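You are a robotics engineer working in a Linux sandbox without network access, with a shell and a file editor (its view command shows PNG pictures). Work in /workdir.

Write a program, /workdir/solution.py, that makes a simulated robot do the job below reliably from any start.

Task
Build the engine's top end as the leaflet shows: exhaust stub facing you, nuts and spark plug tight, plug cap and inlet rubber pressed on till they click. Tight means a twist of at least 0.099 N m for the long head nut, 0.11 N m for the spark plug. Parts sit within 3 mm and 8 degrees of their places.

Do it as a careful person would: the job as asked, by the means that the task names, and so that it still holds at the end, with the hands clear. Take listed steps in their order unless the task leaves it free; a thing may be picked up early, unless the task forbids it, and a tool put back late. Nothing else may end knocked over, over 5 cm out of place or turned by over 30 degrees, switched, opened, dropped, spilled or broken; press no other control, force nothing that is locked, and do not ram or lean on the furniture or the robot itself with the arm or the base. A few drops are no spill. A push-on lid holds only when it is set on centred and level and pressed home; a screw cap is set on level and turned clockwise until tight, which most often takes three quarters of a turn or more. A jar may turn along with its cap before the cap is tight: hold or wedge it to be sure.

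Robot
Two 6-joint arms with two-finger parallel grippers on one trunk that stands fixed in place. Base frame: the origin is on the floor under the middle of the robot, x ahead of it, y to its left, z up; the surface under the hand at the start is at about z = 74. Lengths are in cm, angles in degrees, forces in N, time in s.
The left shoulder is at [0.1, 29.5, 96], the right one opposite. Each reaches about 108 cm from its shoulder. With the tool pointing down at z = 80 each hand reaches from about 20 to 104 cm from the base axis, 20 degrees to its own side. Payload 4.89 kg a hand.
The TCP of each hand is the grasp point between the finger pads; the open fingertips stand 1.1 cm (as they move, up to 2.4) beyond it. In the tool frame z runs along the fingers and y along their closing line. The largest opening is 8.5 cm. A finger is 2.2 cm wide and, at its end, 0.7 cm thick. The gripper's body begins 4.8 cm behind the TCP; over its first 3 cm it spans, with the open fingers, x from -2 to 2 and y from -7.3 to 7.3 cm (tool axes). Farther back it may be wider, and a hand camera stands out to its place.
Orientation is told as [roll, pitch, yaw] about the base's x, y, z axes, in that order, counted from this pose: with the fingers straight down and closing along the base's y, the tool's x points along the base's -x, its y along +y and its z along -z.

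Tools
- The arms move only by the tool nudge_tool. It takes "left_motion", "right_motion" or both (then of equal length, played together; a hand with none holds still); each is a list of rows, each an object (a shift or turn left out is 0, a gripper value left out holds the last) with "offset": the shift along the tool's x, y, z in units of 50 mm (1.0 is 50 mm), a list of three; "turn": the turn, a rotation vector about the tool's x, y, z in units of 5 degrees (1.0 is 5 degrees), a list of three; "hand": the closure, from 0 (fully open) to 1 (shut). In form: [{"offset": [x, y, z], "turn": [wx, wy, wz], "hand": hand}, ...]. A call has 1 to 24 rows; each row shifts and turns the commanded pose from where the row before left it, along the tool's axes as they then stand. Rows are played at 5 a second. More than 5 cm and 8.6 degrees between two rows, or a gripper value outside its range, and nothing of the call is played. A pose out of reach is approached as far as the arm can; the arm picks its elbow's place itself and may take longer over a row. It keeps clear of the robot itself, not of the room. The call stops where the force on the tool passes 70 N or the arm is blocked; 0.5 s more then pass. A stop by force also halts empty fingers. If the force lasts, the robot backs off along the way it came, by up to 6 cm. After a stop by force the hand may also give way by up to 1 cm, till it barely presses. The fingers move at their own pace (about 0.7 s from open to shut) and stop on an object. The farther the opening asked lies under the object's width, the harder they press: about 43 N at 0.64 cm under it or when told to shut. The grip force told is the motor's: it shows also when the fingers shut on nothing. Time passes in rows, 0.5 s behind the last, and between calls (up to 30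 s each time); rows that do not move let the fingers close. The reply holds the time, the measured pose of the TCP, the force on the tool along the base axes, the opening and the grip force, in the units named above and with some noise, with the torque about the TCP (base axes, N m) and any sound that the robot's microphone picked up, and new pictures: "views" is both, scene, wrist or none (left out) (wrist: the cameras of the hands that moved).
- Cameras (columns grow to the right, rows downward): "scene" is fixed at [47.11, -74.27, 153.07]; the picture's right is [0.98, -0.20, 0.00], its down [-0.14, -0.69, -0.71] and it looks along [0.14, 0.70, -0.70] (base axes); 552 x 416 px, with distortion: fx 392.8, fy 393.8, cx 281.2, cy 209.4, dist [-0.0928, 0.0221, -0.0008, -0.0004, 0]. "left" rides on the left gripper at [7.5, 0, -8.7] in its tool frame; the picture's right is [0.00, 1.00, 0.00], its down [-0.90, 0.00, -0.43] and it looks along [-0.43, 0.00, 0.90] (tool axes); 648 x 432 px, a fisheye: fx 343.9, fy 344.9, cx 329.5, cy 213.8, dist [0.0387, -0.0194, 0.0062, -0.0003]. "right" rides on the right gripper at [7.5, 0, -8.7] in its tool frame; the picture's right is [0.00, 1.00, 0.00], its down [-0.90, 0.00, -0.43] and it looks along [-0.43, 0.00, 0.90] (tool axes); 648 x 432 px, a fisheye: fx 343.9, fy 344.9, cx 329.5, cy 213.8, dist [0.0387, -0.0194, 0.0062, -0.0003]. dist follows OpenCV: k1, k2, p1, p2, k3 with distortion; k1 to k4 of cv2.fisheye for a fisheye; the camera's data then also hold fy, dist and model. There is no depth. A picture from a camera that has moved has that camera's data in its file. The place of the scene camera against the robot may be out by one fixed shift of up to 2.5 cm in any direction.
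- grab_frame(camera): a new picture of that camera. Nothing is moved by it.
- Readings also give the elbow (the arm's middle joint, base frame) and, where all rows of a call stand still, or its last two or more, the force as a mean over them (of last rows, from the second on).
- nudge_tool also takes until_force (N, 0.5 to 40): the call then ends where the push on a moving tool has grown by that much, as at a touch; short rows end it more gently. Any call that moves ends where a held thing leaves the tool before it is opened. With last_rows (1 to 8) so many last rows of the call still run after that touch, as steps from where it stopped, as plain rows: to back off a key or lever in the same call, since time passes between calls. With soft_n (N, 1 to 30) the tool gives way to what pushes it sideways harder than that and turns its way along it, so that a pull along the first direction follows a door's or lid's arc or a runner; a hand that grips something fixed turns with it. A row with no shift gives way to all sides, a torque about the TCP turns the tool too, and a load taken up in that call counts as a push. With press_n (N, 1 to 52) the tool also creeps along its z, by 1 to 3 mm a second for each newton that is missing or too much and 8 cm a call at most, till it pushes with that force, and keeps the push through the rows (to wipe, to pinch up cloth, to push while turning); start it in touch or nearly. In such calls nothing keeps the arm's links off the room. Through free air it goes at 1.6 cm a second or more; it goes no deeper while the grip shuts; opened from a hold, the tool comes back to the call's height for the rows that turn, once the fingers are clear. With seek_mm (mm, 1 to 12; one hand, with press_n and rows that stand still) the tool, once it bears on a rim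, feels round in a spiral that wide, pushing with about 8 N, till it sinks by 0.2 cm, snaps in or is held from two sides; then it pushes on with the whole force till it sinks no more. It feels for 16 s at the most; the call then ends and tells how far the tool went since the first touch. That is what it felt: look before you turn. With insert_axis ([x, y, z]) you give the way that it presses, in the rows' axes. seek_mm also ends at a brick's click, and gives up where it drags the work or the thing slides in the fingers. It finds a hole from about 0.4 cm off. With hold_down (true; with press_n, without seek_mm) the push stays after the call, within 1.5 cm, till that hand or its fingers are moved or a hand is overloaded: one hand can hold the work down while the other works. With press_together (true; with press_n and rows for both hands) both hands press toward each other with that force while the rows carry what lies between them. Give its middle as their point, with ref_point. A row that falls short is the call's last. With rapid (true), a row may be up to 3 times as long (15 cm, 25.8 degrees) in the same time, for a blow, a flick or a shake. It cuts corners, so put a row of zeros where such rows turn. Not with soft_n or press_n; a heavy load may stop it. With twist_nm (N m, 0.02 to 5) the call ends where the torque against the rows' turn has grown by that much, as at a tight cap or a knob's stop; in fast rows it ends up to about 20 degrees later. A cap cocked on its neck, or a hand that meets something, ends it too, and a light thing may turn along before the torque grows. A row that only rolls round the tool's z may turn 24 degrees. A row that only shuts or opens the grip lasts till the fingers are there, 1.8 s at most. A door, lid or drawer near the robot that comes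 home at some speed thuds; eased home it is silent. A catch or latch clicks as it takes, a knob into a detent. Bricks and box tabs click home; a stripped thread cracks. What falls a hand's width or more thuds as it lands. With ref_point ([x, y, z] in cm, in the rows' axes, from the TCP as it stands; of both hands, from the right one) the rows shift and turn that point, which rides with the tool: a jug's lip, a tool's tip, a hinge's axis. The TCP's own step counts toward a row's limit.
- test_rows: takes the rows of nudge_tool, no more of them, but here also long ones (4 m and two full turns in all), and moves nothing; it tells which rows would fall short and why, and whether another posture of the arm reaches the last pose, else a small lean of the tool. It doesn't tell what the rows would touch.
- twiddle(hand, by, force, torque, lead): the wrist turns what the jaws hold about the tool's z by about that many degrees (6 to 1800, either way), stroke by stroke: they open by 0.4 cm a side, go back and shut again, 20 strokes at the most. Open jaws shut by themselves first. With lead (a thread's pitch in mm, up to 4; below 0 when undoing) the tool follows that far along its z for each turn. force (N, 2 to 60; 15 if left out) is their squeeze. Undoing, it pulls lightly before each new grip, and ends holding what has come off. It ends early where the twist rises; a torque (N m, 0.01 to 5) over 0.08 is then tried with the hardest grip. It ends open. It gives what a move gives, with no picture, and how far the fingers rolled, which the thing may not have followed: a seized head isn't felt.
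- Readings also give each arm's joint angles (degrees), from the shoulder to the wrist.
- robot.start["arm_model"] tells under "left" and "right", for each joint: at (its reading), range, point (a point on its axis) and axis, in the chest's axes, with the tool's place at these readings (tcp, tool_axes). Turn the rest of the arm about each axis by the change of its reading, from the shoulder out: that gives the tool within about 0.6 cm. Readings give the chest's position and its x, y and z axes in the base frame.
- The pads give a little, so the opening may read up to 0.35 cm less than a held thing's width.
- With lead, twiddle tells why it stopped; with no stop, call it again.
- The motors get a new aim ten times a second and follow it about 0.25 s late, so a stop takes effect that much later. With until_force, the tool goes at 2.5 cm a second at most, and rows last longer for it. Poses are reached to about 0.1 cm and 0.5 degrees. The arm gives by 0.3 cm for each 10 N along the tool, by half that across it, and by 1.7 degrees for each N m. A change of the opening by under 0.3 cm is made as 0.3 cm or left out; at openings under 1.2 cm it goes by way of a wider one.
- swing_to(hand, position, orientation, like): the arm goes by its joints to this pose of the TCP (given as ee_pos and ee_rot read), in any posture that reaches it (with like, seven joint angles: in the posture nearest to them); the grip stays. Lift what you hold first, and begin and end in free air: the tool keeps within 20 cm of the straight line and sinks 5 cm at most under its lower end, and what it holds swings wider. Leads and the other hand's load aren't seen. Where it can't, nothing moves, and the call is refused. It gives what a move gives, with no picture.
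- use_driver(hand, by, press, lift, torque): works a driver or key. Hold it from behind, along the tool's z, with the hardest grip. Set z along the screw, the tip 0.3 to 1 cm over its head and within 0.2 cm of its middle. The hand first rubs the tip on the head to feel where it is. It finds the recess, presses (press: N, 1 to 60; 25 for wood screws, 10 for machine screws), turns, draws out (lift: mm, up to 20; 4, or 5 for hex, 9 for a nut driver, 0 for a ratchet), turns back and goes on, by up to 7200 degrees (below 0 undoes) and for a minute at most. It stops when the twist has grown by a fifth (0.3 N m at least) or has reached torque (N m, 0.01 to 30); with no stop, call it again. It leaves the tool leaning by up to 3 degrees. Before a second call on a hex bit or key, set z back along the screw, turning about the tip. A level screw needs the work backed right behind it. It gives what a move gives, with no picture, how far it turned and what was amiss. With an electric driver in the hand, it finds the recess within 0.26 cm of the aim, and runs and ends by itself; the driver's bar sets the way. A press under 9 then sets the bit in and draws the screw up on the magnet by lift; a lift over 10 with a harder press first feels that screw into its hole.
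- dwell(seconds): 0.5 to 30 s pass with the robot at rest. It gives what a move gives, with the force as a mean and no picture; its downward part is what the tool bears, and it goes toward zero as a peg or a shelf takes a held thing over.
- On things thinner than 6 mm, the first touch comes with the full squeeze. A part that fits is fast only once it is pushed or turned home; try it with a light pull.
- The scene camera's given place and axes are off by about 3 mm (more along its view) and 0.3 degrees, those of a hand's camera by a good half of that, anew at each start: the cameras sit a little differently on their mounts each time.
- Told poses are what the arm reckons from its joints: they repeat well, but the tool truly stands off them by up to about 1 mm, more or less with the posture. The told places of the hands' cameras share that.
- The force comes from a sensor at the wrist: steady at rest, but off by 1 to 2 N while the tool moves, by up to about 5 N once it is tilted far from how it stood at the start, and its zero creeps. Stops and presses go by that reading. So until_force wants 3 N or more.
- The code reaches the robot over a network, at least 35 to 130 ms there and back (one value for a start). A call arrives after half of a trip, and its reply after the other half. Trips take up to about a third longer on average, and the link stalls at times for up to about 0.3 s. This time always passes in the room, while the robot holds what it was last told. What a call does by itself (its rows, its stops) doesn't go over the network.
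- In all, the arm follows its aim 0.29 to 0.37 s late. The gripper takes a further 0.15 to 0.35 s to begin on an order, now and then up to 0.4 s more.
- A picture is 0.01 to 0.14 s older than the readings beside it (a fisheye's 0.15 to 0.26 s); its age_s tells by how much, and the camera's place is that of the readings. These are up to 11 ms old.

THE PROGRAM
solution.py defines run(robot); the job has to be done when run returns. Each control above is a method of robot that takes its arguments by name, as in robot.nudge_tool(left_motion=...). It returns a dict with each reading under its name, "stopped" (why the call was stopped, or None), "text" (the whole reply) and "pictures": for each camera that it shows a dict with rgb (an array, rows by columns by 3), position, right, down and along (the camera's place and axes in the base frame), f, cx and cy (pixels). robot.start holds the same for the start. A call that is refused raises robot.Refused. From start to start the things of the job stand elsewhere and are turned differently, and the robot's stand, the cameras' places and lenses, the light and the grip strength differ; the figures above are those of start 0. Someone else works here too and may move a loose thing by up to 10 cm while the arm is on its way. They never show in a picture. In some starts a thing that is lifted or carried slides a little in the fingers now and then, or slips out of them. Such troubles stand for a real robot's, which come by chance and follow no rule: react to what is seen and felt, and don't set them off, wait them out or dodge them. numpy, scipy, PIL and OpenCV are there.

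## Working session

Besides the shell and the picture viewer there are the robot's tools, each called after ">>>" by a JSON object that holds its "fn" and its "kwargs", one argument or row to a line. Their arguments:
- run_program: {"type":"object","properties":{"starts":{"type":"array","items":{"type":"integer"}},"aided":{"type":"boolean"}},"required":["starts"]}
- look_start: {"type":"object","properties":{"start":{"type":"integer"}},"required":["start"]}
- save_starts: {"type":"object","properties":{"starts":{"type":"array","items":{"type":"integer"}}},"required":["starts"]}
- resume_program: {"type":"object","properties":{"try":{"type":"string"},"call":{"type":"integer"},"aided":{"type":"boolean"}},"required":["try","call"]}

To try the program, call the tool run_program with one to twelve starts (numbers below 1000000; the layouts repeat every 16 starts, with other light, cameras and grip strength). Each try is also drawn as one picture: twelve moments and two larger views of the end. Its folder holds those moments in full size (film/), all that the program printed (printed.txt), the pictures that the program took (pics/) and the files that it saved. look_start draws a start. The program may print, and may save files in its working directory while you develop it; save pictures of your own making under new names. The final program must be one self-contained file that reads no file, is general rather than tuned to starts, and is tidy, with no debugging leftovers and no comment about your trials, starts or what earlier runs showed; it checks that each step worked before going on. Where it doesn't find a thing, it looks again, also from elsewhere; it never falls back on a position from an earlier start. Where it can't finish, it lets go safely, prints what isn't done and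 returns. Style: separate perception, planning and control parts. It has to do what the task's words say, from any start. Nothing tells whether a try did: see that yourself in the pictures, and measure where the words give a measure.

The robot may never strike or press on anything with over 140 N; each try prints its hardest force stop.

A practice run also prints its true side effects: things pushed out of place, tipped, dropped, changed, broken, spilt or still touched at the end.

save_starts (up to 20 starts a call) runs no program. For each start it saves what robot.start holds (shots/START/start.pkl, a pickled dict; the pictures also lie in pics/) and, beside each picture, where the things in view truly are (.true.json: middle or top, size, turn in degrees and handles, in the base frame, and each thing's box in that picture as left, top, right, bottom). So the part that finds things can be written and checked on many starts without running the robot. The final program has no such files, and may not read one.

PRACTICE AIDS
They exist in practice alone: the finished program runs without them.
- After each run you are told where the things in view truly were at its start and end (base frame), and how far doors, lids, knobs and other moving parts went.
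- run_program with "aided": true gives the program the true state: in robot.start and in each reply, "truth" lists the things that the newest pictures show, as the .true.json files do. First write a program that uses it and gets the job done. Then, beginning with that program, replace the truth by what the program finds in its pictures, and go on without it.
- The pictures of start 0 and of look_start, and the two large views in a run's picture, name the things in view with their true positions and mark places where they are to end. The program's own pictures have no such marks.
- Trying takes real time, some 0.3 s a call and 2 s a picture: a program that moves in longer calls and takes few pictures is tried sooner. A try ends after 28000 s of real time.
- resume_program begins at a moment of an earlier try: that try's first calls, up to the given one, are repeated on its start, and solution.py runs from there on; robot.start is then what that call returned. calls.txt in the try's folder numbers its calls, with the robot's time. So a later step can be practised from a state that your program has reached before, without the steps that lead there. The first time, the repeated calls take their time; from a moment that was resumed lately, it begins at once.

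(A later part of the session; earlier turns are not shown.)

>>> {"fn": "run_program", "kwargs": {
  "starts": [37,34,36,40,41,44,45,33,48,50,51,54],
  "aided": true
}}

```text
start 37: the program ran to its end; ended at 2870 s after 1554 calls; force stops 0; side effects: none; picture: runs/038_start37/film.png
truly, at the start (base frame, cm): green base gasket middle [90.6, 22.8, 75.8], turned -88.0 degrees; copper head gasket middle [90.0, 36.8, 75.8], turned -88.0 degrees; cylinder barrel middle [70.2, 22.2, 77.4], turned -164.0 degrees; cylinder head middle [71.3, 39.0, 75.3], turned -116.0 degrees; dowel sleeve middle [66.4, 0.7, 74.8], turned 141.0 degrees; dowel sleeve middle [62.7, -29.2, 74.8], turned -41.0 degrees; head washer middle [76.0, -22.0, 75.8], turned -90.0 degrees; head washer middle [76.0, -27.5, 75.8], turned -90.0 degrees; head washer middle [76.0, -33.0, 75.8], turned -90.0 degrees; head washer middle [76.0, -38.5, 75.8], turned -90.0 degrees; long head nut middle [78.5, -2.0, 75.4], turned -178.0 degrees; long head nut middle [71.5, -34.3, 75.5], turned 79.0 degrees; long head nut middle [73.0, -4.0, 74.6], turned 120.0 degrees; long head nut middle [95.6, -18.7, 74.6], turned 21.0 degrees; spark plug middle [89.2, -38.0, 75.9], turned -150.0 degrees; red plug cap middle [65.1, -13.9, 75.0], turned -49.0 degrees
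truly, at the end (base frame, cm): green base gasket middle [84.6, 3.0, 87.9], turned 0.0 degrees; cylinder barrel middle [83.2, 3.0, 91.4], turned -90.0 degrees; cylinder head middle [84.5, 3.0, 96.3], turned 90.0 degrees; head washer middle [81.5, 5.9, 96.3], turned -91.0 degrees; head washer middle [87.4, 0.1, 96.3], turned 90.0 degrees; head washer middle [81.6, 0.1, 96.3], turned 90.0 degrees; head washer middle [87.4, 5.8, 96.3], turned -90.0 degrees; long head nut middle [81.6, 0.1, 97.8], turned 85.0 degrees; long head nut middle [87.4, 0.1, 97.8], turned -69.0 degrees; long head nut middle [87.4, 5.9, 97.8], turned -91.0 degrees; long head nut middle [81.6, 5.9, 97.8], turned -25.0 degrees; spark plug middle [84.5, 3.0, 99.3], turned -99.0 degrees; red plug cap middle [84.5, 3.0, 101.4], turned -11.0 degrees; inlet rubber middle [84.5, -6.8, 87.5], turned -114.0 degrees
Trying again: the fingers missed the inlet rubber.
Trying again: the left arm did not get through (stopped in row 9 (left hand): the held thing left the tool; the commanded pose is now the measured one).
Trying again: the head slipped out.
The top end is built.
calls 1554 views 120 real 3855 cpu 197

start 34: the program ran to its end; ended at 2441 s after 1180 calls; force stops 1, the hardest at 89 N; side effects: none; picture: runs/038_start34/film.png
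truly, at the start (base frame, cm): green base gasket middle [83.8, 23.7, 75.8], turned -97.0 degrees; copper head gasket middle [85.5, 37.6, 75.8], turned -97.0 degrees; cylinder barrel middle [63.2, 18.1, 77.4], turned -108.0 degrees; cylinder head middle [64.9, 33.3, 75.3], turned -42.0 degrees; dowel sleeve middle [67.1, -6.7, 74.6], turned 90.0 degrees; dowel sleeve middle [88.8, -39.4, 75.7], turned -174.0 degrees; head washer middle [74.8, -25.4, 75.8], turned -109.0 degrees; head washer middle [73.0, -30.6, 75.8], turned -109.0 degrees; head washer middle [71.2, -35.8, 75.8], turned -109.0 degrees; head washer middle [69.4, -41.0, 75.8], turned -109.0 degrees; long head nut middle [54.1, -1.4, 74.6], turned -12.0 degrees; long head nut middle [87.3, -26.9, 75.5], turned -117.0 degrees; long head nut middle [64.8, -42.0, 75.5], turned 37.0 degrees; long head nut middle [57.4, -7.0, 74.6], turned 123.0 degrees; spark plug middle [85.6, 9.1, 75.0], turned 31.0 degrees; red plug cap middle [69.8, -47.0, 75.0], turned -100.0 degrees
truly, at the end (base frame, cm): green base gasket middle [74.5, 3.0, 87.9], turned -90.0 degrees; cylinder barrel middle [73.3, 3.0, 91.4], turned -90.0 degrees; cylinder head middle [74.4, 2.9, 96.3], turned -90.0 degrees; head washer middle [71.6, 0.0, 96.3], turned -90.0 degrees; head washer middle [77.4, 5.8, 96.3], turned 90.0 degrees; head washer middle [71.6, 5.8, 96.3], turned -152.0 degrees; long head nut middle [77.4, 5.9, 97.8], turned -106.0 degrees; long head nut middle [71.6, 5.9, 97.8], turned -96.0 degrees; long head nut middle [71.6, 0.1, 97.8], turned 74.0 degrees; long head nut middle [77.4, 0.1, 97.8], turned 90.0 degrees; spark plug middle [74.4, 2.9, 99.3], turned 92.0 degrees; red plug cap middle [74.4, 2.9, 101.4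], turned -114.0 degrees; inlet rubber middle [74.5, -6.8, 87.5], turned -101.0 degrees
Trying again: the dowel is not where it seemed to be.
Trying again: the fingers missed the washer.
Trying again: the fingers missed the washer.
Trying again: the washer slipped out.
Trying again: the washer slipped out.
Trying again: the washer slipped out.
Trying again: the right arm did not get through (stopped in row 7 (right hand): the held thing left the tool; the commanded pose is now the measured one).
Trying again: the fingers missed the washer.
The top end is built.
calls 1180 views 148 real 3344 cpu 304

start 36: the program ran to its end; ended at 2009 s after 964 calls; force stops 0; side effects: none; picture: runs/038_start36/film.png
truly, at the start (base frame, cm): green base gasket middle [80.5, 23.6, 75.8], turned -86.0 degrees; copper head gasket middle [79.5, 37.6, 75.8], turned -86.0 degrees; cylinder barrel middle [63.0, 20.4, 77.4], turned -127.0 degrees; cylinder head middle [64.0, 36.4, 75.3], turned -131.0 degrees; dowel sleeve middle [62.6, -6.5, 74.8], turned 108.0 degrees; dowel sleeve middle [66.9, 3.9, 74.8], turned 123.0 degrees; head washer middle [66.0, -22.0, 75.8], turned -90.0 degrees; head washer middle [66.0, -27.5, 75.8], turned -90.0 degrees; head washer middle [66.0, -33.0, 75.8], turned -90.0 degrees; head washer middle [66.0, -38.5, 75.8], turned -90.0 degrees; long head nut middle [68.8, -41.2, 75.5], turned 179.0 degrees; long head nut middle [66.1, -9.2, 74.6], turned 149.0 degrees; long head nut middle [66.3, -15.2, 74.6], turned -147.0 degrees; long head nut middle [58.6, -13.9, 74.6], turned -70.0 degrees; spark plug middle [74.3, -47.5, 75.0], turned 78.0 degrees; red plug cap middle [82.8, -43.9, 75.5], turned -108.0 degrees
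truly, at the end (base frame, cm): green base gasket middle [74.5, 3.1, 87.9], turned -91.0 degrees; cylinder barrel middle [73.3, 3.0, 91.4], turned -90.0 degrees; cylinder head middle [74.6, 2.9, 96.3], turned -90.0 degrees; head washer middle [71.6, 5.9, 96.3], turned -89.0 degrees; head washer middle [77.4, 0.0, 96.3], turned -91.0 degrees; head washer middle [77.4, 5.9, 96.3], turned -91.0 degrees; head washer middle [71.6, 0.1, 96.3], turned -90.0 degrees; long head nut middle [77.4, 0.1, 97.8], turned -100.0 degrees; long head nut middle [71.6, 5.9, 97.8], turned 26.0 degrees; long head nut middle [77.4, 5.9, 97.8], turned -75.0 degrees; long head nut middle [71.6, 0.1, 97.8], turned 73.0 degrees; spark plug middle [74.6, 2.9, 99.3], turned -99.0 degrees; red plug cap middle [74.6, 2.9, 101.4], turned -104.0 degrees; inlet rubber middle [74.5, -6.8, 87.5], turned -153.0 degrees
Trying again: the head nut slipped out.
The top end is built.
calls 964 views 116 real 2828 cpu 258

start 40: the program ran to its end; ended at 1851 s after 917 calls; force stops 0; side effects: none; picture: runs/038_start40/film.png
truly, at the start (base frame, cm): green base gasket middle [84.3, 19.5, 75.8], turned -101.0 degrees; copper head gasket middle [86.9, 33.3, 75.8], turned -101.0 degrees; cylinder barrel middle [61.2, 18.8, 77.4], turned -69.0 degrees; cylinder head middle [57.2, 36.8, 75.3], turned 5.0 degrees; dowel sleeve middle [92.9, -13.4, 74.8], turned -99.0 degrees; dowel sleeve middle [74.8, -46.9, 74.8], turned -42.0 degrees; head washer middle [66.0, -22.0, 75.8], turned -90.0 degrees; head washer middle [66.0, -27.5, 75.8], turned -90.0 degrees; head washer middle [66.0, -33.0, 75.8], turned -90.0 degrees; head washer middle [66.0, -38.5, 75.8], turned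 -90.0 degrees; long head nut middle [76.9, -21.6, 75.5], turned -165.0 degrees; long head nut middle [88.8, -23.0, 74.6], turned -109.0 degrees; long head nut middle [57.2, -13.9, 74.6], turned 21.0 degrees; long head nut middle [57.6, -36.2, 75.5], turned -85.0 degrees; spark plug middle [63.0, -47.1, 75.0], turned 53.0 degrees; red plug cap middle [60.0, -8.8, 75.0], turned -174.0 degrees
truly, at the end (base frame, cm): green base gasket middle [74.5, 3.0, 87.9], turned -90.0 degrees; cylinder barrel middle [73.2, 3.0, 91.4], turned -90.0 degrees; cylinder head middle [74.5, 2.9, 96.3], turned -89.0 degrees; head washer middle [71.6, 5.8, 96.3], turned -91.0 degrees; head washer middle [71.6, 0.1, 96.3], turned -90.0 degrees; head washer middle [77.4, 0.1, 96.3], turned -91.0 degrees; long head nut middle [71.6, 5.9, 97.8], turned -101.0 degrees; long head nut middle [77.4, 0.1, 97.8], turned -95.0 degrees; long head nut middle [71.6, 0.1, 97.8], turned 77.0 degrees; long head nut middle [77.4, 5.9, 97.8], turned -108.0 degrees; spark plug middle [74.5, 2.9, 99.3], turned -85.0 degrees; red plug cap middle [74.5, 2.9, 101.4], turned -119.0 degrees; inlet rubber middle [74.5, -6.8, 87.5], turned -154.0 degrees
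The top end is built.
calls 917 views 103 real 2606 cpu 206

start 41: the program ran to its end; ended at 2216 s after 1051 calls; force stops 1, the hardest at 70 N; side effects: none; picture: runs/038_start41/film.png
truly, at the start (base frame, cm): green base gasket middle [80.6, 22.2, 75.8], turned -105.0 degrees; copper head gasket middle [84.1, 35.8, 75.8], turned -105.0 degrees; cylinder barrel middle [63.8, 19.7, 77.4], turned 69.0 degrees; cylinder head middle [59.3, -1.1, 75.3], turned -166.0 degrees; dowel sleeve middle [98.3, -36.6, 74.8], turned -133.0 degrees; dowel sleeve middle [51.3, -10.5, 74.8], turned -119.0 degrees; head washer middle [66.0, -22.0, 75.8], turned -90.0 degrees; head washer middle [66.0, -27.5, 75.8], turned -90.0 degrees; head washer middle [66.0, -33.0, 75.8], turned -90.0 degrees; head washer middle [66.0, -38.5, 75.8], turned -90.0 degrees; long head nut middle [55.7, -11.1, 74.6], turned 172.0 degrees; long head nut middle [69.2, -10.5, 75.4], turned -136.0 degrees; long head nut middle [54.0, -19.3, 74.6], turned 155.0 degrees; long head nut middle [92.9, -39.9, 74.6], turned -101.0 degrees; spark plug middle [82.9, -7.5, 75.0], turned 109.0 degrees; red plug cap middle [75.8, -19.8, 75.9], turned -180.0 degrees
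truly, at the end (base frame, cm): green base gasket middle [74.5, 3.0, 87.9], turned -180.0 degrees; cylinder barrel middle [73.3, 3.0, 91.4], turned -90.0 degrees; cylinder head middle [74.5, 2.9, 96.3], turned -90.0 degrees; head washer middle [77.4, 5.9, 96.3], turned 90.0 degrees; long head nut middle [71.6, 0.1, 97.8], turned 22.0 degrees; long head nut middle [71.6, 5.9, 97.8], turned -46.0 degrees; long head nut middle [77.4, 0.1, 97.8], turned -93.0 degrees; spark plug middle [74.5, 2.9, 99.3], turned -85.0 degrees; red plug cap middle [74.5, 2.9, 101.4], turned -50.0 degrees; inlet rubber middle [74.5, -6.8, 87.5], turned 22.0 degrees
Trying again: the right arm did not get through (stopped in row 7 (right hand): the held thing left the tool; the commanded pose is now the measured one).
Trying again: the head nut is not where it seemed to be.
Trying again: the fingers missed the spark plug.
The top end is built.
calls 1051 views 133 real 3012 cpu 271

start 44: the program ran to its end; ended at 2362 s after 1084 calls; force stops 0; side effects: none; picture: runs/038_start44/film.png
truly, at the start (base frame, cm): green base gasket middle [85.8, 21.6, 75.8], turned -85.0 degrees; copper head gasket middle [84.7, 35.5, 75.8], turned -85.0 degrees; cylinder barrel middle [58.2, 3.5, 77.4], turned -97.0 degrees; cylinder head middle [66.9, 21.5, 75.3], turned 45.0 degrees; dowel sleeve middle [66.7, -32.3, 75.7], turned -155.0 degrees; dowel sleeve middle [88.2, -28.0, 74.8], turned 137.0 degrees; head washer middle [68.4, -16.8, 75.8], turned -108.0 degrees; head washer middle [66.7, -22.0, 75.8], turned -108.0 degrees; head washer middle [65.0, -27.2, 75.8], turned -108.0 degrees; head washer middle [63.3, -32.5, 75.8], turned -108.0 degrees; long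 head nut middle [60.5, -6.1, 74.6], turned 160.0 degrees; long head nut middle [72.0, -44.3, 74.6], turned 159.0 degrees; long head nut middle [72.7, -22.3, 75.5], turned 73.0 degrees; long head nut middle [76.7, -29.1, 75.5], turned 112.0 degrees; spark plug middle [88.8, -1.5, 75.0], turned -107.0 degrees; red plug cap middle [85.3, -30.6, 75.0], turned 53.0 degrees
truly, at the end (base frame, cm): green base gasket middle [74.5, 3.0, 87.9], turned -90.0 degrees; cylinder barrel middle [73.2, 3.0, 91.4], turned -90.0 degrees; cylinder head middle [74.5, 3.0, 96.3], turned 90.0 degrees; head washer middle [71.7, 5.9, 96.3], turned 88.0 degrees; head washer middle [77.4, 0.1, 96.3], turned 88.0 degrees; head washer middle [71.6, 0.1, 96.3], turned -90.0 degrees; long head nut middle [71.6, 0.1, 97.8], turned 86.0 degrees; long head nut middle [71.6, 5.9, 97.8], turned -89.0 degrees; long head nut middle [77.4, 5.9, 97.8], turned -107.0 degrees; long head nut middle [77.4, 0.1, 97.8], turned -92.0 degrees; spark plug middle [74.5, 3.0, 99.3], turned -66.0 degrees; red plug cap middle [74.5, 3.0, 101.4], turned -120.0 degrees; inlet rubber middle [74.5, -6.8, 87.5], turned -121.0 degrees
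Trying again: the fingers missed the dowel.
Trying again: the dowel is not where it seemed to be.
Trying again: the dowel is not where it seemed to be.
Trying again: the dowel is not where it seemed to be.
Trying again: the dowel is not where it seemed to be.
The top end is built.
calls 1084 views 153 real 3274 cpu 352

start 45: the program ran to its end; ended at 2781 s after 1295 calls; force stops 0; side effects: none; picture: runs/038_start45/film.png
truly, at the start (base frame, cm): green base gasket middle [94.9, 20.2, 75.8], turned -68.0 degrees; copper head gasket middle [89.8, 33.2, 75.8], turned -68.0 degrees; cylinder barrel middle [68.8, 11.2, 77.4], turned 84.0 degrees; cylinder head middle [72.1, 30.3, 75.3], turned 112.0 degrees; dowel sleeve middle [64.6, -42.0, 75.7], turned -167.0 degrees; dowel sleeve middle [81.7, -15.1, 74.8], turned 34.0 degrees; head washer middle [75.1, -24.2, 75.8], turned -92.0 degrees; head washer middle [74.9, -29.6, 75.8], turned -92.0 degrees; head washer middle [74.7, -35.1, 75.8], turned -92.0 degrees; head washer middle [74.5, -40.6, 75.8], turned -92.0 degrees; long head nut middle [74.0, -5.3, 74.6], turned 22.0 degrees; long head nut middle [94.8, -7.6, 74.6], turned -126.0 degrees; long head nut middle [78.3, -44.6, 75.5], turned -89.0 degrees; long head nut middle [90.3, -34.9, 75.5], turned -42.0 degrees; spark plug middle [84.8, -34.3, 75.9], turned -2.0 degrees; red plug cap middle [75.6, -14.7, 75.0], turned 136.0 degrees
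truly, at the end (base frame, cm): green base gasket middle [84.5, 3.0, 87.9], turned -1.0 degrees; cylinder barrel middle [83.2, 3.1, 91.4], turned -90.0 degrees; cylinder head middle [84.5, 3.1, 96.3], turned -90.0 degrees; long head nut middle [87.4, 0.1, 97.8], turned -22.0 degrees; long head nut middle [81.6, 5.9, 97.8], turned -98.0 degrees; long head nut middle [81.5, 5.8, 100.6], turned 22.0 degrees; long head nut middle [87.4, 5.9, 97.8], turned -102.0 degrees; spark plug middle [84.7, -34.3, 75.9], turned -1.0 degrees; red plug cap middle [75.6, -14.7, 75.0], turned 136.0 degrees; inlet rubber middle [84.5, -6.8, 87.5], turned 151.0 degrees
Trying again: the dowel slipped out.
Trying again: the head nut slipped out.
Trying again: the head nut is not where it seemed to be.
Trying again: the left arm did not get through (stopped in row 7 (left hand): the held thing left the tool; the commanded pose is now the measured one).
Trying again: no head nut was found.
Trying again: no head nut was found.
Trying again: no head nut was found.
Trying again: no head nut was found.
Trying again: no head nut was found.
Trying again: no head nut was found.
Trying again: no head nut was found.
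Trying again: no head nut was found.
Trying again: no head nut was found.
Trying again: no head nut was found.
Trying again: no head nut was found.
Trying again: no head nut was found.
Trying again: no head nut was found.
Trying again: no head nut was found.
Trying again: no head nut was found.
Trying again: no head nut was found.
Trying again: no head nut was found.
Trying again: no head nut was found.
Trying again: no head nut was found.
Trying again: no head nut was found.
Trying again: no head nut was found.
Trying again: no head nut was found.
Trying again: no head nut was found.
Trying again: no head nut was found.
Stopped: no head nut was found. Not done: head nut, spark plug, plug cap.
calls 1295 views 189 real 3274 cpu 277

start 33: the program ran to its end; ended at 2611 s after 1337 calls; force stops 0; side effects: none; picture: runs/038_start33/film.png
truly, at the start (base frame, cm): green base gasket middle [87.1, 20.5, 75.8], turned -94.0 degrees; copper head gasket middle [88.1, 34.5, 75.8], turned -94.0 degrees; cylinder barrel middle [65.3, 16.6, 77.4], turned -162.0 degrees; cylinder head middle [67.7, 37.1, 75.3], turned 176.0 degrees; dowel sleeve middle [68.7, -24.7, 75.7], turned 47.0 degrees; dowel sleeve middle [63.1, -6.2, 74.8], turned -151.0 degrees; head washer middle [71.5, -21.0, 75.8], turned -90.0 degrees; head washer middle [71.6, -26.5, 75.8], turned -90.0 degrees; head washer middle [71.6, -32.0, 75.8], turned -90.0 degrees; head washer middle [71.6, -37.5, 75.8], turned -90.0 degrees; long head nut middle [62.9, -47.8, 74.6], turned -65.0 degrees; long head nut middle [80.8, -17.7, 75.5], turned 91.0 degrees; long head nut middle [85.3, -44.4, 74.6], turned -93.0 degrees; spark plug middle [56.3, -17.3, 75.0], turned 105.0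 degrees; red plug cap middle [83.3, -16.0, 75.6], turned 147.0 degrees; inlet rubber middle [59.6, -35.9, 76.0], turned -156.0 degrees
truly, at the end (base frame, cm): green base gasket middle [79.6, 3.0, 87.9], turned -90.0 degrees; cylinder barrel middle [78.3, 3.0, 91.4], turned -90.0 degrees; cylinder head middle [79.5, 2.9, 96.3], turned 90.0 degrees; head washer middle [76.6, 0.1, 96.3], turned -91.0 degrees; head washer middle [76.6, 5.8, 96.3], turned -90.0 degrees; head washer middle [82.4, 0.0, 96.3], turned 87.0 degrees; head washer middle [82.4, 5.9, 96.3], turned 91.0 degrees; long head nut middle [76.6, 0.1, 97.8], turned 152.0 degrees; long head nut middle [76.6, 5.9, 97.8], turned -94.0 degrees; long head nut middle [82.4, 5.9, 97.8], turned -107.0 degrees; long head nut middle [82.4, 0.1, 97.8], turned 33.0 degrees; spark plug middle [79.5, 2.9, 99.3], turned -174.0 degrees; red plug cap middle [79.5, 2.9, 101.4], turned -24.0 degrees; inlet rubber middle [79.5, -6.8, 87.5], turned -144.0 degrees
Trying again: the barrel slipped out.
Trying again: the right arm did not get through (stopped in row 9 (right hand): the held thing left the tool; the commanded pose is now the measured one).
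Trying again: the fingers met something on their way down.
Trying again: the fingers met something on their way down.
Trying again: the fingers met something on their way down.
The top end is built.
calls 1337 views 127 real 3450 cpu 303

start 48: the program ran to its end; ended at 2105 s after 995 calls; force stops 0; side effects: none; picture: runs/038_start48/film.png
truly, at the start (base frame, cm): green base gasket middle [76.5, 23.3, 75.8], turned -76.0 degrees; copper head gasket middle [73.1, 36.9, 75.8], turned -76.0 degrees; cylinder barrel middle [54.4, 16.9, 77.4], turned -113.0 degrees; cylinder head middle [55.7, 35.2, 75.3], turned 46.0 degrees; dowel sleeve middle [78.3, -27.1, 75.7], turned 19.0 degrees; dowel sleeve middle [45.9, -21.7, 74.8], turned 155.0 degrees; head washer middle [67.4, -27.7, 75.8], turned -82.0 degrees; head washer middle [68.2, -33.2, 75.8], turned -82.0 degrees; head washer middle [69.0, -38.6, 75.8], turned -82.0 degrees; head washer middle [69.8, -44.1, 75.8], turned -82.0 degrees; long head nut middle [50.8, -21.2, 74.6], turned 38.0 degrees; long head nut middle [78.8, -5.7, 74.6], turned -177.0 degrees; long head nut middle [56.9, -8.5, 74.6], turned 151.0 degrees; long head nut middle [83.3, -4.0, 74.6], turned 151.0 degrees; spark plug middle [60.9, 2.5, 75.0], turned 165.0 degrees; red plug cap middle [59.4, -40.5, 75.9], turned -47.0 degrees
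truly, at the end (base frame, cm): green base gasket middle [69.5, 3.0, 87.9], turned -89.0 degrees; cylinder barrel middle [68.3, 3.0, 91.4], turned -91.0 degrees; cylinder head middle [69.5, 3.0, 96.3], turned 90.0 degrees; head washer middle [66.6, 5.9, 96.3], turned 89.0 degrees; head washer middle [66.6, 0.2, 96.3], turned -93.0 degrees; head washer middle [72.4, 5.9, 96.3], turned 90.0 degrees; long head nut middle [72.4, 5.9, 97.8], turned -105.0 degrees; long head nut middle [66.6, 0.1, 97.8], turned -87.0 degrees; long head nut middle [72.4, 0.1, 97.8], turned 86.0 degrees; long head nut middle [66.6, 5.9, 97.8], turned -96.0 degrees; spark plug middle [69.5, 3.0, 99.3], turned 66.0 degrees; red plug cap middle [69.5, 3.0, 101.4], turned -117.0 degrees; inlet rubber middle [69.5, -6.8, 87.5], turned -108.0 degrees
Trying again: the barrel has moved.
Trying again: the fingers missed the spark plug.
The top end is built.
calls 995 views 120 real 2881 cpu 296

start 50: the program ran to its end; ended at 1946 s after 950 calls; force stops 0; side effects: none; picture: runs/038_start50/film.png
truly, at the start (base frame, cm): green base gasket middle [83.8, 23.7, 75.8], turned -97.0 degrees; copper head gasket middle [85.4, 37.6, 75.8], turned -97.0 degrees; cylinder barrel middle [63.2, 18.1, 77.4], turned -108.0 degrees; cylinder head middle [64.8, 33.4, 75.3], turned -42.0 degrees; dowel sleeve middle [67.1, -6.7, 74.6], turned 90.0 degrees; dowel sleeve middle [88.8, -39.3, 75.7], turned -174.0 degrees; head washer middle [74.8, -25.4, 75.8], turned -109.0 degrees; head washer middle [73.0, -30.6, 75.8], turned -109.0 degrees; head washer middle [71.2, -35.8, 75.8], turned -109.0 degrees; head washer middle [69.4, -41.0, 75.8], turned -109.0 degrees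; long head nut middle [54.1, -1.4, 74.6], turned -12.0 degrees; long head nut middle [87.3, -26.9, 75.5], turned -117.0 degrees; long head nut middle [64.8, -41.9, 75.5], turned 37.0 degrees; long head nut middle [57.4, -6.9, 74.6], turned 123.0 degrees; spark plug middle [85.6, 9.2, 75.0], turned 31.0 degrees; red plug cap middle [69.8, -47.0, 75.0], turned -100.0 degrees
truly, at the end (base frame, cm): green base gasket middle [74.5, 3.1, 87.9], turned -90.0 degrees; cylinder barrel middle [73.2, 3.0, 91.4], turned -90.0 degrees; cylinder head middle [74.5, 3.0, 96.3], turned -90.0 degrees; head washer middle [71.6, 5.9, 96.3], turned 87.0 degrees; head washer middle [77.4, 5.9, 96.3], turned 90.0 degrees; head washer middle [71.6, 0.1, 96.3], turned -90.0 degrees; long head nut middle [77.4, 5.9, 97.8], turned -105.0 degrees; long head nut middle [71.6, 5.9, 97.8], turned -95.0 degrees; long head nut middle [71.6, 0.1, 97.8], turned 76.0 degrees; long head nut middle [77.4, 0.1, 97.8], turned 85.0 degrees; spark plug middle [74.5, 3.0, 99.3], turned 92.0 degrees; red plug cap middle [74.5, 3.0, 101.4], turned -110.0 degrees; inlet rubber middle [74.5, -6.8, 87.5], turned -84.0 degrees
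The top end is built.
calls 950 views 106 real 2762 cpu 207

start 51: the program ran to its end; ended at 2030 s after 956 calls; force stops 0; side effects: none; picture: runs/038_start51/film.png
truly, at the start (base frame, cm): green base gasket middle [84.6, 19.4, 75.8], turned -87.0 degrees; copper head gasket middle [83.9, 33.4, 75.8], turned -87.0 degrees; cylinder barrel middle [63.0, 8.7, 77.4], turned 127.0 degrees; cylinder head middle [64.8, 25.5, 75.3], turned 173.0 degrees; dowel sleeve middle [83.5, -27.7, 75.7], turned -100.0 degrees; dowel sleeve middle [84.7, -32.0, 75.7], turned 0.0 degrees; head washer middle [71.4, -20.2, 75.8], turned -84.0 degrees; head washer middle [71.9, -25.6, 75.8], turned -84.0 degrees; head washer middle [72.5, -31.1, 75.8], turned -84.0 degrees; head washer middle [73.0, -36.6, 75.8], turned -84.0 degrees; long head nut middle [75.6, -25.6, 75.5], turned 40.0 degrees; long head nut middle [81.6, -39.5, 75.5], turned -58.0 degrees; long head nut middle [62.5, -21.6, 75.5], turned 9.0 degrees; long head nut middle [89.5, -45.2, 74.6], turned -17.0 degrees; spark plug middle [68.1, -31.7, 75.9], turned -26.0 degrees; red plug cap middle [56.6, -37.8, 75.0], turned 7.0 degrees
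truly, at the end (base frame, cm): green base gasket middle [74.5, 3.0, 87.9], turned -90.0 degrees; cylinder barrel middle [73.2, 3.0, 91.4], turned -89.0 degrees; cylinder head middle [74.5, 2.9, 96.3], turned 90.0 degrees; head washer middle [71.6, 5.8, 96.3], turned -89.0 degrees; head washer middle [77.4, 5.8, 96.3], turned -91.0 degrees; head washer middle [71.6, 0.0, 96.3], turned 103.0 degrees; head washer middle [77.4, 0.0, 96.3], turned -90.0 degrees; long head nut middle [77.4, 5.9, 97.8], turned -105.0 degrees; long head nut middle [77.4, 0.1, 97.8], turned -92.0 degrees; long head nut middle [71.6, 0.1, 97.8], turned 76.0 degrees; long head nut middle [71.6, 5.9, 97.8], turned 33.0 degrees; spark plug middle [74.5, 2.9, 99.3], turned -67.0 degrees; red plug cap middle [74.5, 2.9, 101.4], turned -109.0 degrees; inlet rubber middle [74.5, -6.8, 87.5], turned 158.0 degrees
Trying again: the dowel has moved.
Trying again: the right arm did not get through (stopped in row 8 (right hand): the held thing left the tool; the commanded pose is now the measured one).
The top end is built.
calls 956 views 114 real 2914 cpu 241

start 54: the program ran to its end; ended at 1890 s after 881 calls; force stops 0; side effects: none; picture: runs/038_start54/film.png
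truly, at the start (base frame, cm): green base gasket middle [74.1, 23.8, 75.8], turned -79.0 degrees; copper head gasket middle [71.4, 37.6, 75.8], turned -79.0 degrees; cylinder barrel middle [83.6, 8.1, 77.4], turned -173.0 degrees; cylinder head middle [54.7, 12.3, 75.3], turned 106.0 degrees; dowel sleeve middle [56.8, -4.2, 74.8], turned -112.0 degrees; dowel sleeve middle [79.4, -19.7, 75.7], turned 146.0 degrees; head washer middle [61.0, -22.0, 75.8], turned -90.0 degrees; head washer middle [61.0, -27.5, 75.8], turned -90.0 degrees; head washer middle [61.0, -33.0, 75.8], turned -90.0 degrees; head washer middle [61.0, -38.5, 75.8], turned -90.0 degrees; long head nut middle [48.3, -5.5, 74.6], turned -7.0 degrees; long head nut middle [74.8, -17.4, 75.2], turned 90.0 degrees; long head nut middle [52.4, -8.4, 74.6], turned -59.0 degrees; long head nut middle [48.5, -22.5, 74.6], turned -116.0 degrees; spark plug middle [66.8, -25.3, 75.9], turned 99.0 degrees; red plug cap middle [83.1, -31.3, 75.0], turned -49.0 degrees
truly, at the end (base frame, cm): green base gasket middle [69.5, 3.0, 87.9], turned -91.0 degrees; cylinder barrel middle [68.3, 3.0, 91.4], turned -91.0 degrees; cylinder head middle [69.4, 2.9, 96.3], turned 90.0 degrees; head washer middle [66.6, 5.9, 96.3], turned -91.0 degrees; head washer middle [72.4, 0.1, 96.3], turned -91.0 degrees; head washer middle [66.5, 0.1, 96.3], turned -90.0 degrees; head washer middle [72.4, 5.9, 96.3], turned -90.0 degrees; long head nut middle [72.4, 5.9, 97.8], turned -111.0 degrees; long head nut middle [66.6, 0.1, 97.8], turned -82.0 degrees; long head nut middle [66.6, 5.9, 97.8], turned -93.0 degrees; long head nut middle [72.4, 0.1, 97.8], turned 93.0 degrees; spark plug middle [69.4, 2.9, 99.3],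 turned -84.0 degrees; red plug cap middle [69.4, 2.9, 101.4], turned -60.0 degrees; inlet rubber middle [69.5, -6.8, 87.5], turned -144.0 degrees
The top end is built.
calls 881 views 102 real 2744 cpu 240
```

```bash
cd /workdir && grep -n "==\|Trying" runs/038_start45/printed.txt | cut -c1-170 | sed -n 1,70p
```

```text
1:Trying again: the dowel slipped out.
2:Trying again: the head nut slipped out.
3:Trying again: the head nut is not where it seemed to be.
4:Trying again: the left arm did not get through (stopped in row 7 (left hand): the held thing left the tool; the commanded pose is now the measured one).
5:Trying again: no head nut was found.
6:Trying again: no head nut was found.
7:Trying again: no head nut was found.
8:Trying again: no head nut was found.
9:Trying again: no head nut was found.
10:Trying again: no head nut was found.
11:Trying again: no head nut was found.
12:Trying again: no head nut was found.
13:Trying again: no head nut was found.
14:Trying again: no head nut was found.
15:Trying again: no head nut was found.
16:Trying again: no head nut was found.
17:Trying again: no head nut was found.
18:Trying again: no head nut was found.
19:Trying again: no head nut was found.
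20:Trying again: no head nut was found.
21:Trying again: no head nut was found.
22:Trying again: no head nut was found.
23:Trying again: no head nut was found.
24:Trying again: no head nut was found.
25:Trying again: no head nut was found.
26:Trying again: no head nut was found.
27:Trying again: no head nut was found.
28:Trying again: no head nut was found.
```

```bash
cd /workdir && cat src/h_job.py
```

```text
# ======================================================================================
# Control: handling one part
# ======================================================================================

class Handler:
    """Takes parts up, sets them on the crankcase and puts them down."""

    def __init__(self, crew):
        self.crew, self.world = crew, crew.world
        self.failures = []

    def come_to(self, arm, tool, back, slack=0.35):
        """Brings the open fingers from above down to a pose; draws back if they meet something."""
        way = way_out(tool, back)
        arm.settle(moved(way[2], 1.2 * back))
        for _ in range(2):
            if arm.leans:
                break
            if not arm.slide(way[2], tool, step=0.35, until_force=5)['stopped'] or gap(arm.tool, tool)[0] < slack:
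                return
        self.failures.append(tool)
        arm.slide(*way[2:])
        raise Setback('the fingers met something on their way down')

    def misses(self, thing):
        """The failed tool poses at this thing."""
        return [tool for tool in self.failures if np.linalg.norm(tool[:3, 3] - thing.middle) < thing.kind.size / 2 + 2.5]

    def pick(self, arm, thing, grips):
        """Takes a thing in the first of the grips that the hand can get to, and lifts it."""
        kind, grips = thing.kind, [grip for grip in grips if grip.opening == grips[0].opening]
        grip = grips[self.crew.travel(arm, (way_out(grip.tool, grip.back)[-1] for grip in grips), grips[0].opening)]
        fit = fit_again(thing, arm.look(), self.world)
        if fit.support < 0.55 * thing.support:
            raise Setback(f'the {kind.name} has moved')
        seen = fit.pose @ inverse(thing.pose)
        grip = replace(grip, part=seen @ grip.part, tool=seen @ grip.tool)
        self.come_to(arm, grip.tool, grip.back)
        if grip.shallow:
            arm.slide(moved(arm.aim, -0.5 * Z), step=0.05, until_force=3)
            arm.slide(moved(arm.aim, -0.3 * Z))
        squeeze, least = np.multiply((HANDLES[kind].squeeze, HANDLES[kind].squeeze or grip.width), 0.85 if grip.span else 1)
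        arm.set_width(grip.width - 0.15 if grip.shallow else squeeze)
        arm.wait()
        if not arm.grips(least, grip.span or grip.width) or grip.shallow and arm.width < grip.width - 0.09:
            self.failures.append(grip.tool)
            arm.set_width(grip.opening)
            arm.slide(*way_out(grip.tool, grip.back)[2:])
            raise Setback(f'the fingers missed the {kind.name}')
        self.world.things.remove(thing)
        arm.load = Load(kind, grip, moved(grip.hold, apply(inverse(arm.tool), grip.tool[:3, 3]) * [1, 0, 1]), arm.width)
        way = way_out(arm.tool if grip.shallow else arm.aim, grip.back)
        if grip.shallow:
            arm.slide(way[1], step=0.25)
            arm.set_width(0)
        arm.slide(*way[1:])
        if not grip.span:
            self.check_hold(arm, arm.look())

    def check_hold(self, arm, view):
        """Finds how the part lies in the fingers now."""
        load = arm.load
        if not arm.grips(load.width):
            raise Setback(f'the {load.kind.name} slipped out')
        fit = fit_held(load.kind, view, load.hold)
        if fit.support < 0.35 * load.support:
            raise Setback(f'the {load.kind.name} has turned in the fingers')
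        load.hold, load.support = fit.pose, fit.support

    def aim_at(self, arm, place):
        """Brings the held part right above its place; gives the setting and the crankcase as seen from there."""
        load = arm.load
        for _ in range(3):
            settings = settings_for(self.crew.planners(arm), place, self.world.engine, load.hold, load.width, arm.joints)
            hovers = (setting.tool(self.world.engine, place.entry + HOVER, load.hold) for setting in settings)
            setting = settings[self.crew.travel(arm, hovers)]
            view, planned, engine = arm.look(), load.hold, self.world.engine
            self.check_hold(arm, view)
            engine = sight_engine(view, self.world, [(load.kind.shape, view.tool @ load.hold)]) @ engine
            distance, angle = gap(planned, load.hold)
            if distance < 0.3 and angle < 4:
                arm.settle(setting.tool(engine, place.entry + 0.3, load.hold))
                return setting, engine
        raise Setback(f'the {load.kind.name} keeps sliding in the fingers')

    def lower(self, arm, place, engine):
        """Lowers the held part along its guide, feeling for the way where it catches."""
        def foot():
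            return (inverse(engine) @ arm.tool @ arm.load.hold)[:3, 3]

        def height():
            return foot()[2]
        caught, down, wiggles = np.inf, place.release + place.slack, itertools.cycle((0, 0.7, -1.4, 2.1, -2.8, 1.4))
        for _ in range(12):
            entering = height() > place.entry - 0.5
            goal = max(place.release, place.entry - 0.8) if entering else place.release
            reply = arm.slide(moved(arm.aim, (goal - height()) * Z), step=0.15 if entering else 0.4, until_force=4 if entering else 6)
            if reply['stopped'] and height() > down:
                stuck, caught = caught - height() < 0.15, height()
                if stuck:
                    part = arm.aim @ arm.load.hold
                    arm.press(8, 4, seek_mm=3)
                    if height() > max(caught - 0.7, down):
                        arm.slide(moved(part @ turn(Z, next(wiggles)) @ inverse(arm.load.hold), 0.4 * Z))
            if not arm.grips(arm.load.width):
                raise Setback(f'the {place.kind.name} slipped out')
            if flat_distance(foot(), place.spot) > 0.8:
                break
            if height() < down:
                if reply['stopped'] or self.is_guided(arm):
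                    return
                break
        arm.slide(moved(arm.aim, (place.entry + HOVER - height()) * Z), step=0.5)
        raise Setback(f'the {place.kind.name} does not go on')

    @staticmethod
    def is_guided(arm):
        """Feels whether something holds the part from the side."""
        start = arm.aim
        reply = arm.slide(start @ shift(y=0.7), step=0.07, until_force=3)
        arm.slide(start)
        return bool(reply['stopped'])

    def let_go(self, arm, opening, back):
        arm.set_width(opening)
        arm.load = None
        arm.slide(moved(arm.aim, 5 * back), step=1.0)

    def put_down(self, arm, grips):
        """Sets the held part down in the first of these grips that the hand can get to; gives the thing."""
        grip = grips[self.crew.travel(arm, (way_out(grip.tool, grip.back)[-1] for grip in grips))]
        way = way_out(grip.tool, grip.back)
        arm.slide(way[3])
        arm.slide(way[2], moved(grip.tool, -0.6 * Z), step=0.15, until_force=4)
        arm.ease()
        thing = Thing(arm.load.kind, grip.part)
        self.let_go(arm, grip.opening, grip.back)
        self.world.things.append(thing)
        return thing

    def free_places(self, arm):
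        """Grips in which the held part could be set down on the bare table, within easy reach."""
        load, shoulder = arm.load, arm.kinematics.points[0]
        handy = shoulder + 65 * unit((arm.tool[:3, 3] - shoulder) * [1, 1, 0])
        spots = free_spots(self.world, handy, load.kind.size / 2)[:30:5]
        grips = [grip for spot in spots for grip in grips_at(spot, load.kind, load.grip, load.hold)]
        return clear_grips(self.crew.planners(arm), grips, arm.joints)

    def shove(self, thing):
        """Pushes a part that no grip gets at to where it has more room."""
        arm, shoves = self.crew.best_arm(lambda arm: shoves_for(self.crew.planners(arm, [thing]), self.world, thing, arm.joints))
        shoves = shunning(shoves[:200], self.failures)
        shove = shoves[self.crew.travel(arm, (way_out(shove.tool, shove.back)[-1] for shove in shoves), 0.0)]
        self.come_to(arm, shove.tool, shove.back)
        self.failures.append(shove.tool)
        if thing.kind.flat:
            arm.slide(moved(arm.aim, -0.6 * Z), step=0.05, until_force=4)
            arm.slide(moved(arm.aim, -0.12 * Z))
        arm.slide(moved(arm.aim, shove.sweep), step=0.4, until_force=12)
        thing.pose = moved(thing.pose, (arm.tool[:3, 3] - shove.tool[:3, 3]) * [1, 1, 0])
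        arm.slide(*way_out(arm.aim, shove.back)[1:])


# ======================================================================================
# Control: pressing and screwing a part home
# ======================================================================================

class Fastener:
    """Presses and screws home the parts that sit in their places."""

    def __init__(self, crew, handler):
        self.crew, self.world, self.handler = crew, crew.world, handler

    def come_to(self, arm, options, tool_of, opening, slack=0.35):
        """Brings the fingers to the first option that they can get to; gives it and the shift seen from there."""
        ways = (way_out(tool_of(option), option.back)[-1] for option in options)
        option = options[self.crew.travel(arm, ways, opening)]
        seen = sight_engine(arm.look(), self.world)
        self.handler.come_to(arm, seen @ tool_of(option), option.back, slack)
        return option, seen

    def fasten(self, thing):
        if thing.kind in THREADS:
            self.screw(thing)
        elif thing.kind is DOWEL:
            self.seat_dowel(thing)
        elif thing.kind in SNAPPING:
            self.press_on_top(thing)

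    def press_till_click(self, arm, forces):
        """Presses down, harder each time; tells whether something clicked."""
        clicks = self.crew.link.clicks
        for force in forces:
            if self.crew.link.clicks == clicks:
                arm.press(force)
        return self.crew.link.clicks > clicks

    def press_on_top(self, thing):
        """Presses on a part's top with the fingertips until it clicks."""
        arm, pushes = self.crew.best_arm(lambda arm: pushes_for(self.crew.planners(arm, [thing]), thing, arm.joints))
        self.come_to(arm, pushes, lambda push: push.tool, pushes[0].opening, slack=2.0)
        clicks = self.crew.link.clicks
        touched = arm.slide(moved(arm.aim, -3.0 * Z), step=0.2, until_force=4)['stopped']
        clicked = self.crew.link.clicks > clicks or touched and self.press_till_click(arm, (15, 30, 52))
        arm.slide(moved(arm.aim, 5 * Z))
        if not touched:
            raise Missing
        if not clicked:
            raise Setback(f'the {thing.kind.name} does not click')

    def seat_dowel(self, thing):
        """Works a dowel into the mouth of its seat, presses on its rim astride the stud and feels whether it is home."""
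        def straddle(width):
            arm.ease()
            arm.set_width(grip.opening)
            arm.settle(moved(home, 0.8 * Z))
            arm.set_width(width)
        grips = shunning(seated_grips(thing), self.handler.failures)
        arm, grips = self.crew.best_arm(lambda arm: clear_grips(self.crew.planners(arm, [thing]), grips, arm.joints))
        grips = [grip for grip in grips if grip.opening == grips[0].opening]
        grip, seen = self.come_to(arm, grips, lambda grip: grip.tool, grips[0].opening)
        home = moved(seen @ grip.tool, DOWEL_OVERLAP * Z)
        arm.set_width(0)
        felt = arm.grips(grip.width)
        if felt:
            arm.press(14, 4, seek_mm=2)
        straddle(ON_STUD)
        for force in (30, 40, 52):
            arm.press(force)
        straddle(CLEAR_OF_STUD)
        touched = arm.slide(moved(home, -0.6 * Z), step=0.1, until_force=4)['stopped']
        proud = arm.tool[2, 3] - home[2, 3]
        self.handler.let_go(arm, grip.opening, grip.back)
        if not felt and not touched:
            raise Missing
        if proud > 0.3:
            self.handler.failures.append(grip.tool)
            raise Setback('the dowel stands proud of its seat')

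    def screw(self, thing):
        """Turns a part down its thread, stroke by stroke, until it is tight."""
        thread = THREADS[thing.kind]
        arm, strokes = self.crew.best_arm(lambda arm: strokes_for(self.crew.planners(arm, [thing]), thing.pose, thread, arm.joints))
        stroke, seen = self.come_to(arm, strokes, lambda stroke: stroke.tool(0), thread.opening)
        try:
            Spanner(arm, replace(stroke, axis=seen @ stroke.axis), thread).turn_until_tight()
        finally:
            self.handler.let_go(arm, thread.opening, Z)


class Spanner:
    """Uses the fingers as a spanner on a part's flats."""

    TIGHT = 0.16  # N m, well above what the job asks
    MOST_TURNS = 10

    def __init__(self, arm, stroke, thread):
        self.arm, self.stroke, self.thread = arm, stroke, thread
        self.shut, self.open = {'hand': 1.0}, {'hand': arm.closure(thread.opening)}

    def swing(self, degrees, pace=24.0):
        """Rows that take the tool round the part; only an upright tool may go fast."""
        count = math.ceil(abs(degrees) / (pace if self.stroke.upright else min(pace, 8.3)))
        return [self.arm.row(self.stroke.tool(0), self.stroke.tool(degrees / max(count, 1)))] * count

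    def go_back(self):
        arm = self.arm
        arm.play([self.open] + self.swing(-self.stroke.angle_of(arm.aim)))
        arm.trim()
        arm.slide(self.stroke.tool(0))

    def twist(self):
        return self.arm.twist(self.stroke.axis[:3, 3])

    def turn_until_tight(self):
        sweep = self.stroke.sweep
        self.start_thread()
        for _ in range(round(self.MOST_TURNS * 360 / sweep)):
            resists = self.arm.play([self.shut] + self.swing(sweep, self.thread.pace), twist_nm=0.1)['stopped']
            self.go_back()
            if resists:
                if self.tighten():
                    return
                self.go_back()
        raise Setback('the thread does not take hold')

    def start_thread(self):
        """A first slow stroke that bears lightly on the part."""
        arm = self.arm
        arm.set_width(0)
        if arm.width < 0.7 * self.thread.flats:
            raise Missing
        if not arm.grips(1.08 * self.thread.flats):
            raise Setback('the fingers missed the flats')
        arm.play(arm.rows([moved(arm.aim, -0.1 * Z)]) + self.swing(self.stroke.sweep, 8.0), twist_nm=0.1)
        self.go_back()

    def tighten(self):
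        """Turns on in small steps, over one flat at the most; tells whether the part bore the full twist."""
        arm, slack, twists = self.arm, self.twist(), []
        arm.set_width(0)
        for _ in range(17):
            arm.play(self.swing(4))
            twists.append(self.twist() - slack)
            if len(twists) > 1 and np.mean(twists[-2:]) > self.TIGHT:
                return True
            if len(twists) > 3 and max(twists) < 0.04 and arm.width < self.thread.flats + 0.04:
                break
        return False


# ======================================================================================
# The job
# ======================================================================================

AWKWARD = 4.0  # the cost of a grip from which on a part is better pushed clear first


class Job:
    """Goes through the leaflet's steps."""

    def __init__(self, robot):
        self.world = World(TABLE)
        self.crew = Crew(Link(robot), self.world)
        self.scout = Scout(self.crew)
        self.handler = Handler(self.crew)
        self.fastener = Fastener(self.crew, self.handler)
        self.steps = list(LEAFLET_STEPS)

    def run(self):
        try:
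            self.scout.begin()
            self.build()
            print('The top end is built.')
        except Setback as setback:
            print(f'Stopped: {setback}. Not done: {", ".join(place.kind.name for place in self.steps)}.')
        for arm in self.crew.arms:
            with contextlib.suppress(Setback):
                self.crew.park(arm)

    def build(self):
        while self.steps:
            self.install(self.steps[0])
            self.steps.pop(0)

    def install(self, place):
        for _ in range(3):
            thing, clicked = self.persist(25, lambda: self.set_on(self.fetch(place), place))
            try:
                return None if clicked else self.persist(8, lambda: self.fastener.fasten(thing))
            except Missing:
                self.world.things.remove(thing)
                self.scout.note_lost(thing.kind, thing.middle)
        raise Setback(f'the {place.kind.name} does not stay in its place')

    def persist(self, attempts, step):
        """Tries a step until it works, with empty hands each time."""
        for left in reversed(range(attempts)):
            try:
                return step()
            except Setback as setback:
                self.free_hands()
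                if not left:
                    raise
                print(f'Trying again: {setback}.')

    def free_hands(self):
        """Puts down what a hand holds; a part that has slipped out is to be looked for below the hand."""
        for arm in self.crew.arms:
            for _ in range(3):
                if arm.load and arm.grips(arm.load.width):
                    with contextlib.suppress(Setback):
                        self.handler.put_down(arm, self.handler.free_places(arm)[:5] + [arm.load.grip])
            if arm.load:
                self.scout.note_lost(arm.load.kind, apply(arm.tool @ arm.load.hold, (0, 0, 0)))
                if arm.grips(arm.load.width):
                    arm.slide(moved(arm.aim, (self.world.table - arm.aim[2, 3]) * Z), step=0.4, until_force=4)
                self.handler.let_go(arm, arm.load.width + 0.9, Z)

    def plan(self, thing, place, moving=True):
        """The better arm for a thing, its grips, and whether they bring the thing straight to its place."""
        floor, failures = float(self.world.floor(thing.middle)), self.handler.failures

        def clear(grips):
            return {arm: clear_grips(self.crew.planners(arm, [thing]), shunning(grips, failures), arm.joints) for arm in self.crew.arms}
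        fitting = clear(grips_of(thing, floor))
        plans = {arm: direct_grips(self.crew.planners(arm, [thing]), grips, place, self.world.engine, arm.joints)
                 for arm, grips in fitting.items()}
        direct = any(plans.values())
        if not direct and moving:
            plans = clear(list(moving_grips(thing))) if thing.kind.radius else fitting
        arm = min(plans, key=lambda arm: (plans[arm][0].cost if plans[arm] else np.inf,
                                          flat_distance(arm.kinematics.points[0], thing.middle)))
        return arm, plans[arm], direct

    def fetch(self, place):
        """Takes up a part for this place, after moving it if it lies awkwardly; gives the arm that holds it."""
        thing = self.scout.likeliest(place.kind)
        for _ in range(4):
            thing = self.scout.close_up(self.plan(thing, place)[0], thing)
            arm, grips, direct = self.plan(thing, place)
            misses = len(self.handler.misses(thing))
            if not grips or grips[0].cost > AWKWARD or misses % 4 == 3:
                with contextlib.suppress(Setback):
                    self.handler.shove(thing)
                    continue
            if not grips or misses % 9 == 8:
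                self.handler.failures.append(pose(thing.middle))
                self.scout.give_up(thing)
                raise Setback(f'the {thing.kind.name} cannot be taken there')
            self.handler.pick(arm, thing, grips)
            if direct:
                return arm
            options = self.handler.free_places(arm)
            suited = (grip for grip in options[:24:3] if self.plan(Thing(thing.kind, grip.part), place, False)[2])
            thing = self.handler.put_down(arm, [*itertools.islice(suited, 1), *options])
        raise Setback(f'the {thing.kind.name} can only be held in the wrong way')

    def set_on(self, arm, place):
        """Brings the held part into its place and lets go of it; gives the thing, and whether it has clicked home."""
        kind = place.kind
        setting, engine = self.handler.aim_at(arm, place)
        clicks = self.crew.link.clicks
        self.handler.lower(arm, place, engine)
        clicked = kind in SNAPPING and (self.crew.link.clicks > clicks or self.fastener.press_till_click(arm, (8, 15)))
        self.handler.let_go(arm, setting.opening, setting.back)
        thing = Thing(kind, self.world.engine @ shift(z=place.seat) @ setting.frame, fitted=True)
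        self.world.things.append(thing)
        return thing, clicked


def run(robot):
    Job(robot).run()
```

```bash
cd /workdir && cat dev/lg.py | head -40; ls runs/038_start45 | head -20; grep -n "^==\|== " runs/038_start45/log.txt | cut -c1-150 | sed -n 1,80p
```

```text
"""lg.py RUN from to [d(ots)] [width] : lines of a log between two call numbers, capped"""
import sys,glob,re
L=open(glob.glob(f'/workdir/runs/{sys.argv[1]}*/log.txt')[0]).read().split('\n'); a,b=int(sys.argv[2]),int(sys.argv[3]); dots='d' in sys.argv[4:5]; w=int(sys.argv[5]) if len(sys.argv)>5 else 150
out=[]
for l in L:
    m=re.match(r' *(\d+) +[\d.]+ (.*)',l)
    if m and a<=int(m[1])<=b and (dots or not m[2].startswith('   .')) and not m[2].startswith('   route'): out.append(m[1]+' '+re.sub(' +',' ',re.sub(r'hardest press.*|the commanded pose.*','',m[2]))[:w])
print('\n'.join(out[:45])+('\n...' if len(out)>45 else ''))
calls.txt
film
film.png
log.txt
pics
printed.txt
solution.py
views.pkl
24:  30   50.9 ==== inlet rubber (0.0, -9.82)
53:  68  152.5 ==== dowel (-2.9, 2.9)
102: 146  323.7 ==== dowel (2.9, -2.9)
138: 205  449.9 ==== green gasket (0.0, 0.0)
158: 234  509.4 ==== barrel (0.0, 0.0)
178: 261  569.6 ==== copper gasket (0.0, 0.0)
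198: 289  618.5 ==== head (0.0, 0.0)
218: 316  672.1 ==== washer (-2.9, 2.9)
238: 345  742.1 ==== washer (2.9, -2.9)
257: 376  805.7 ==== washer (2.9, 2.9)
276: 405  863.5 ==== washer (-2.9, -2.9)
295: 434  924.8 ==== head nut (-2.9, 2.9)
404: 593 1297.9 ==== head nut (2.9, -2.9)
522: 750 1682.0 ==== head nut (2.9, 2.9)
769:1011 2121.6 ==== head nut (-2.9, -2.9)
```

```bash
cd /workdir && python3 dev/lg.py 038_start45 750 900 n 170; echo; python3 dev/lg.py 038_start45 1011 1100 n 170
```

```text
750 done screw None
750 ==== head nut (2.9, 2.9)
750 plan right cost 1.29 lean 30 open 2.8 direct True
756 detect head nut v[101, 102]: [ 90.17 -34.9 75.45] c0.74 s0.78 z-0.00
756 plan right cost 1.40 lean 30 open 2.8 direct True
756 -- pick [ 90.17 -34.9 75.45] z-0.00
759 again v103 s0.82/0.78 d[ 0. 0.03 -0. ]
767 held v104 s0.92 n150 d[ 0.02 -0. 0. ] a0.2
771 held v105 s0.95 n150 d[ 0.02 -0. -0. ] a0.7
771 engine v105 d[0. 0.] at [84.42 3.08]
775 aimed lean 59 err [-0.06 0.03 -0. ]
776 lowered [ 0.06 -0.04 23.15]
778 -- screw
782 engine v106 d[ 0.08 -0. ] at [84.44 3.08]
792 twist 0.033 w2.40
794 twist 0.026 w1.27
795 twist 0.028 w1.27
796 twist 0.040 w1.27
797 twist 0.012 w1.27
797 tightened False
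802 twist 0.011 w2.40
804 twist 0.079 w1.48
805 twist 0.063 w1.48
806 twist 0.029 w1.48
807 twist 0.014 w1.48
808 twist 0.017 w1.48
809 twist -0.008 w1.48
810 twist 0.031 w1.48
811 twist 0.024 w1.48
812 twist 0.011 w1.48
813 twist 0.038 w1.48
814 twist 0.027 w1.48
815 twist 0.015 w1.48
816 twist 0.007 w1.48
817 twist -0.005 w1.48
818 twist -0.011 w1.48
819 twist 0.004 w1.48
820 twist -0.000 w1.48
820 tightened False
825 twist 0.022 w2.40
827 twist 0.064 w1.27
828 twist 0.039 w1.27
829 twist 0.086 w1.27
830 twist 0.005 w1.27
831 twist -0.006 w1.27
...

1011 done screw None
1011 ==== head nut (-2.9, -2.9)
1065 detect plug cap v[121, 122]: [ 75.55 -14.68 74.97] c0.75 s0.89 z-0.00
1065 detect head nut v[121, 122]: 
1065 detect spark plug v[121, 122]: [ 84.55 -34.18 75.89] c0.63 s0.81 z-0.00; [78.55 8.36 75.84] c0.10 s0.19 z0.00; [ 81.18 -10.38 75.83] c0.10 s0.17 z-0.00; [96.2 45.19 75.05
```

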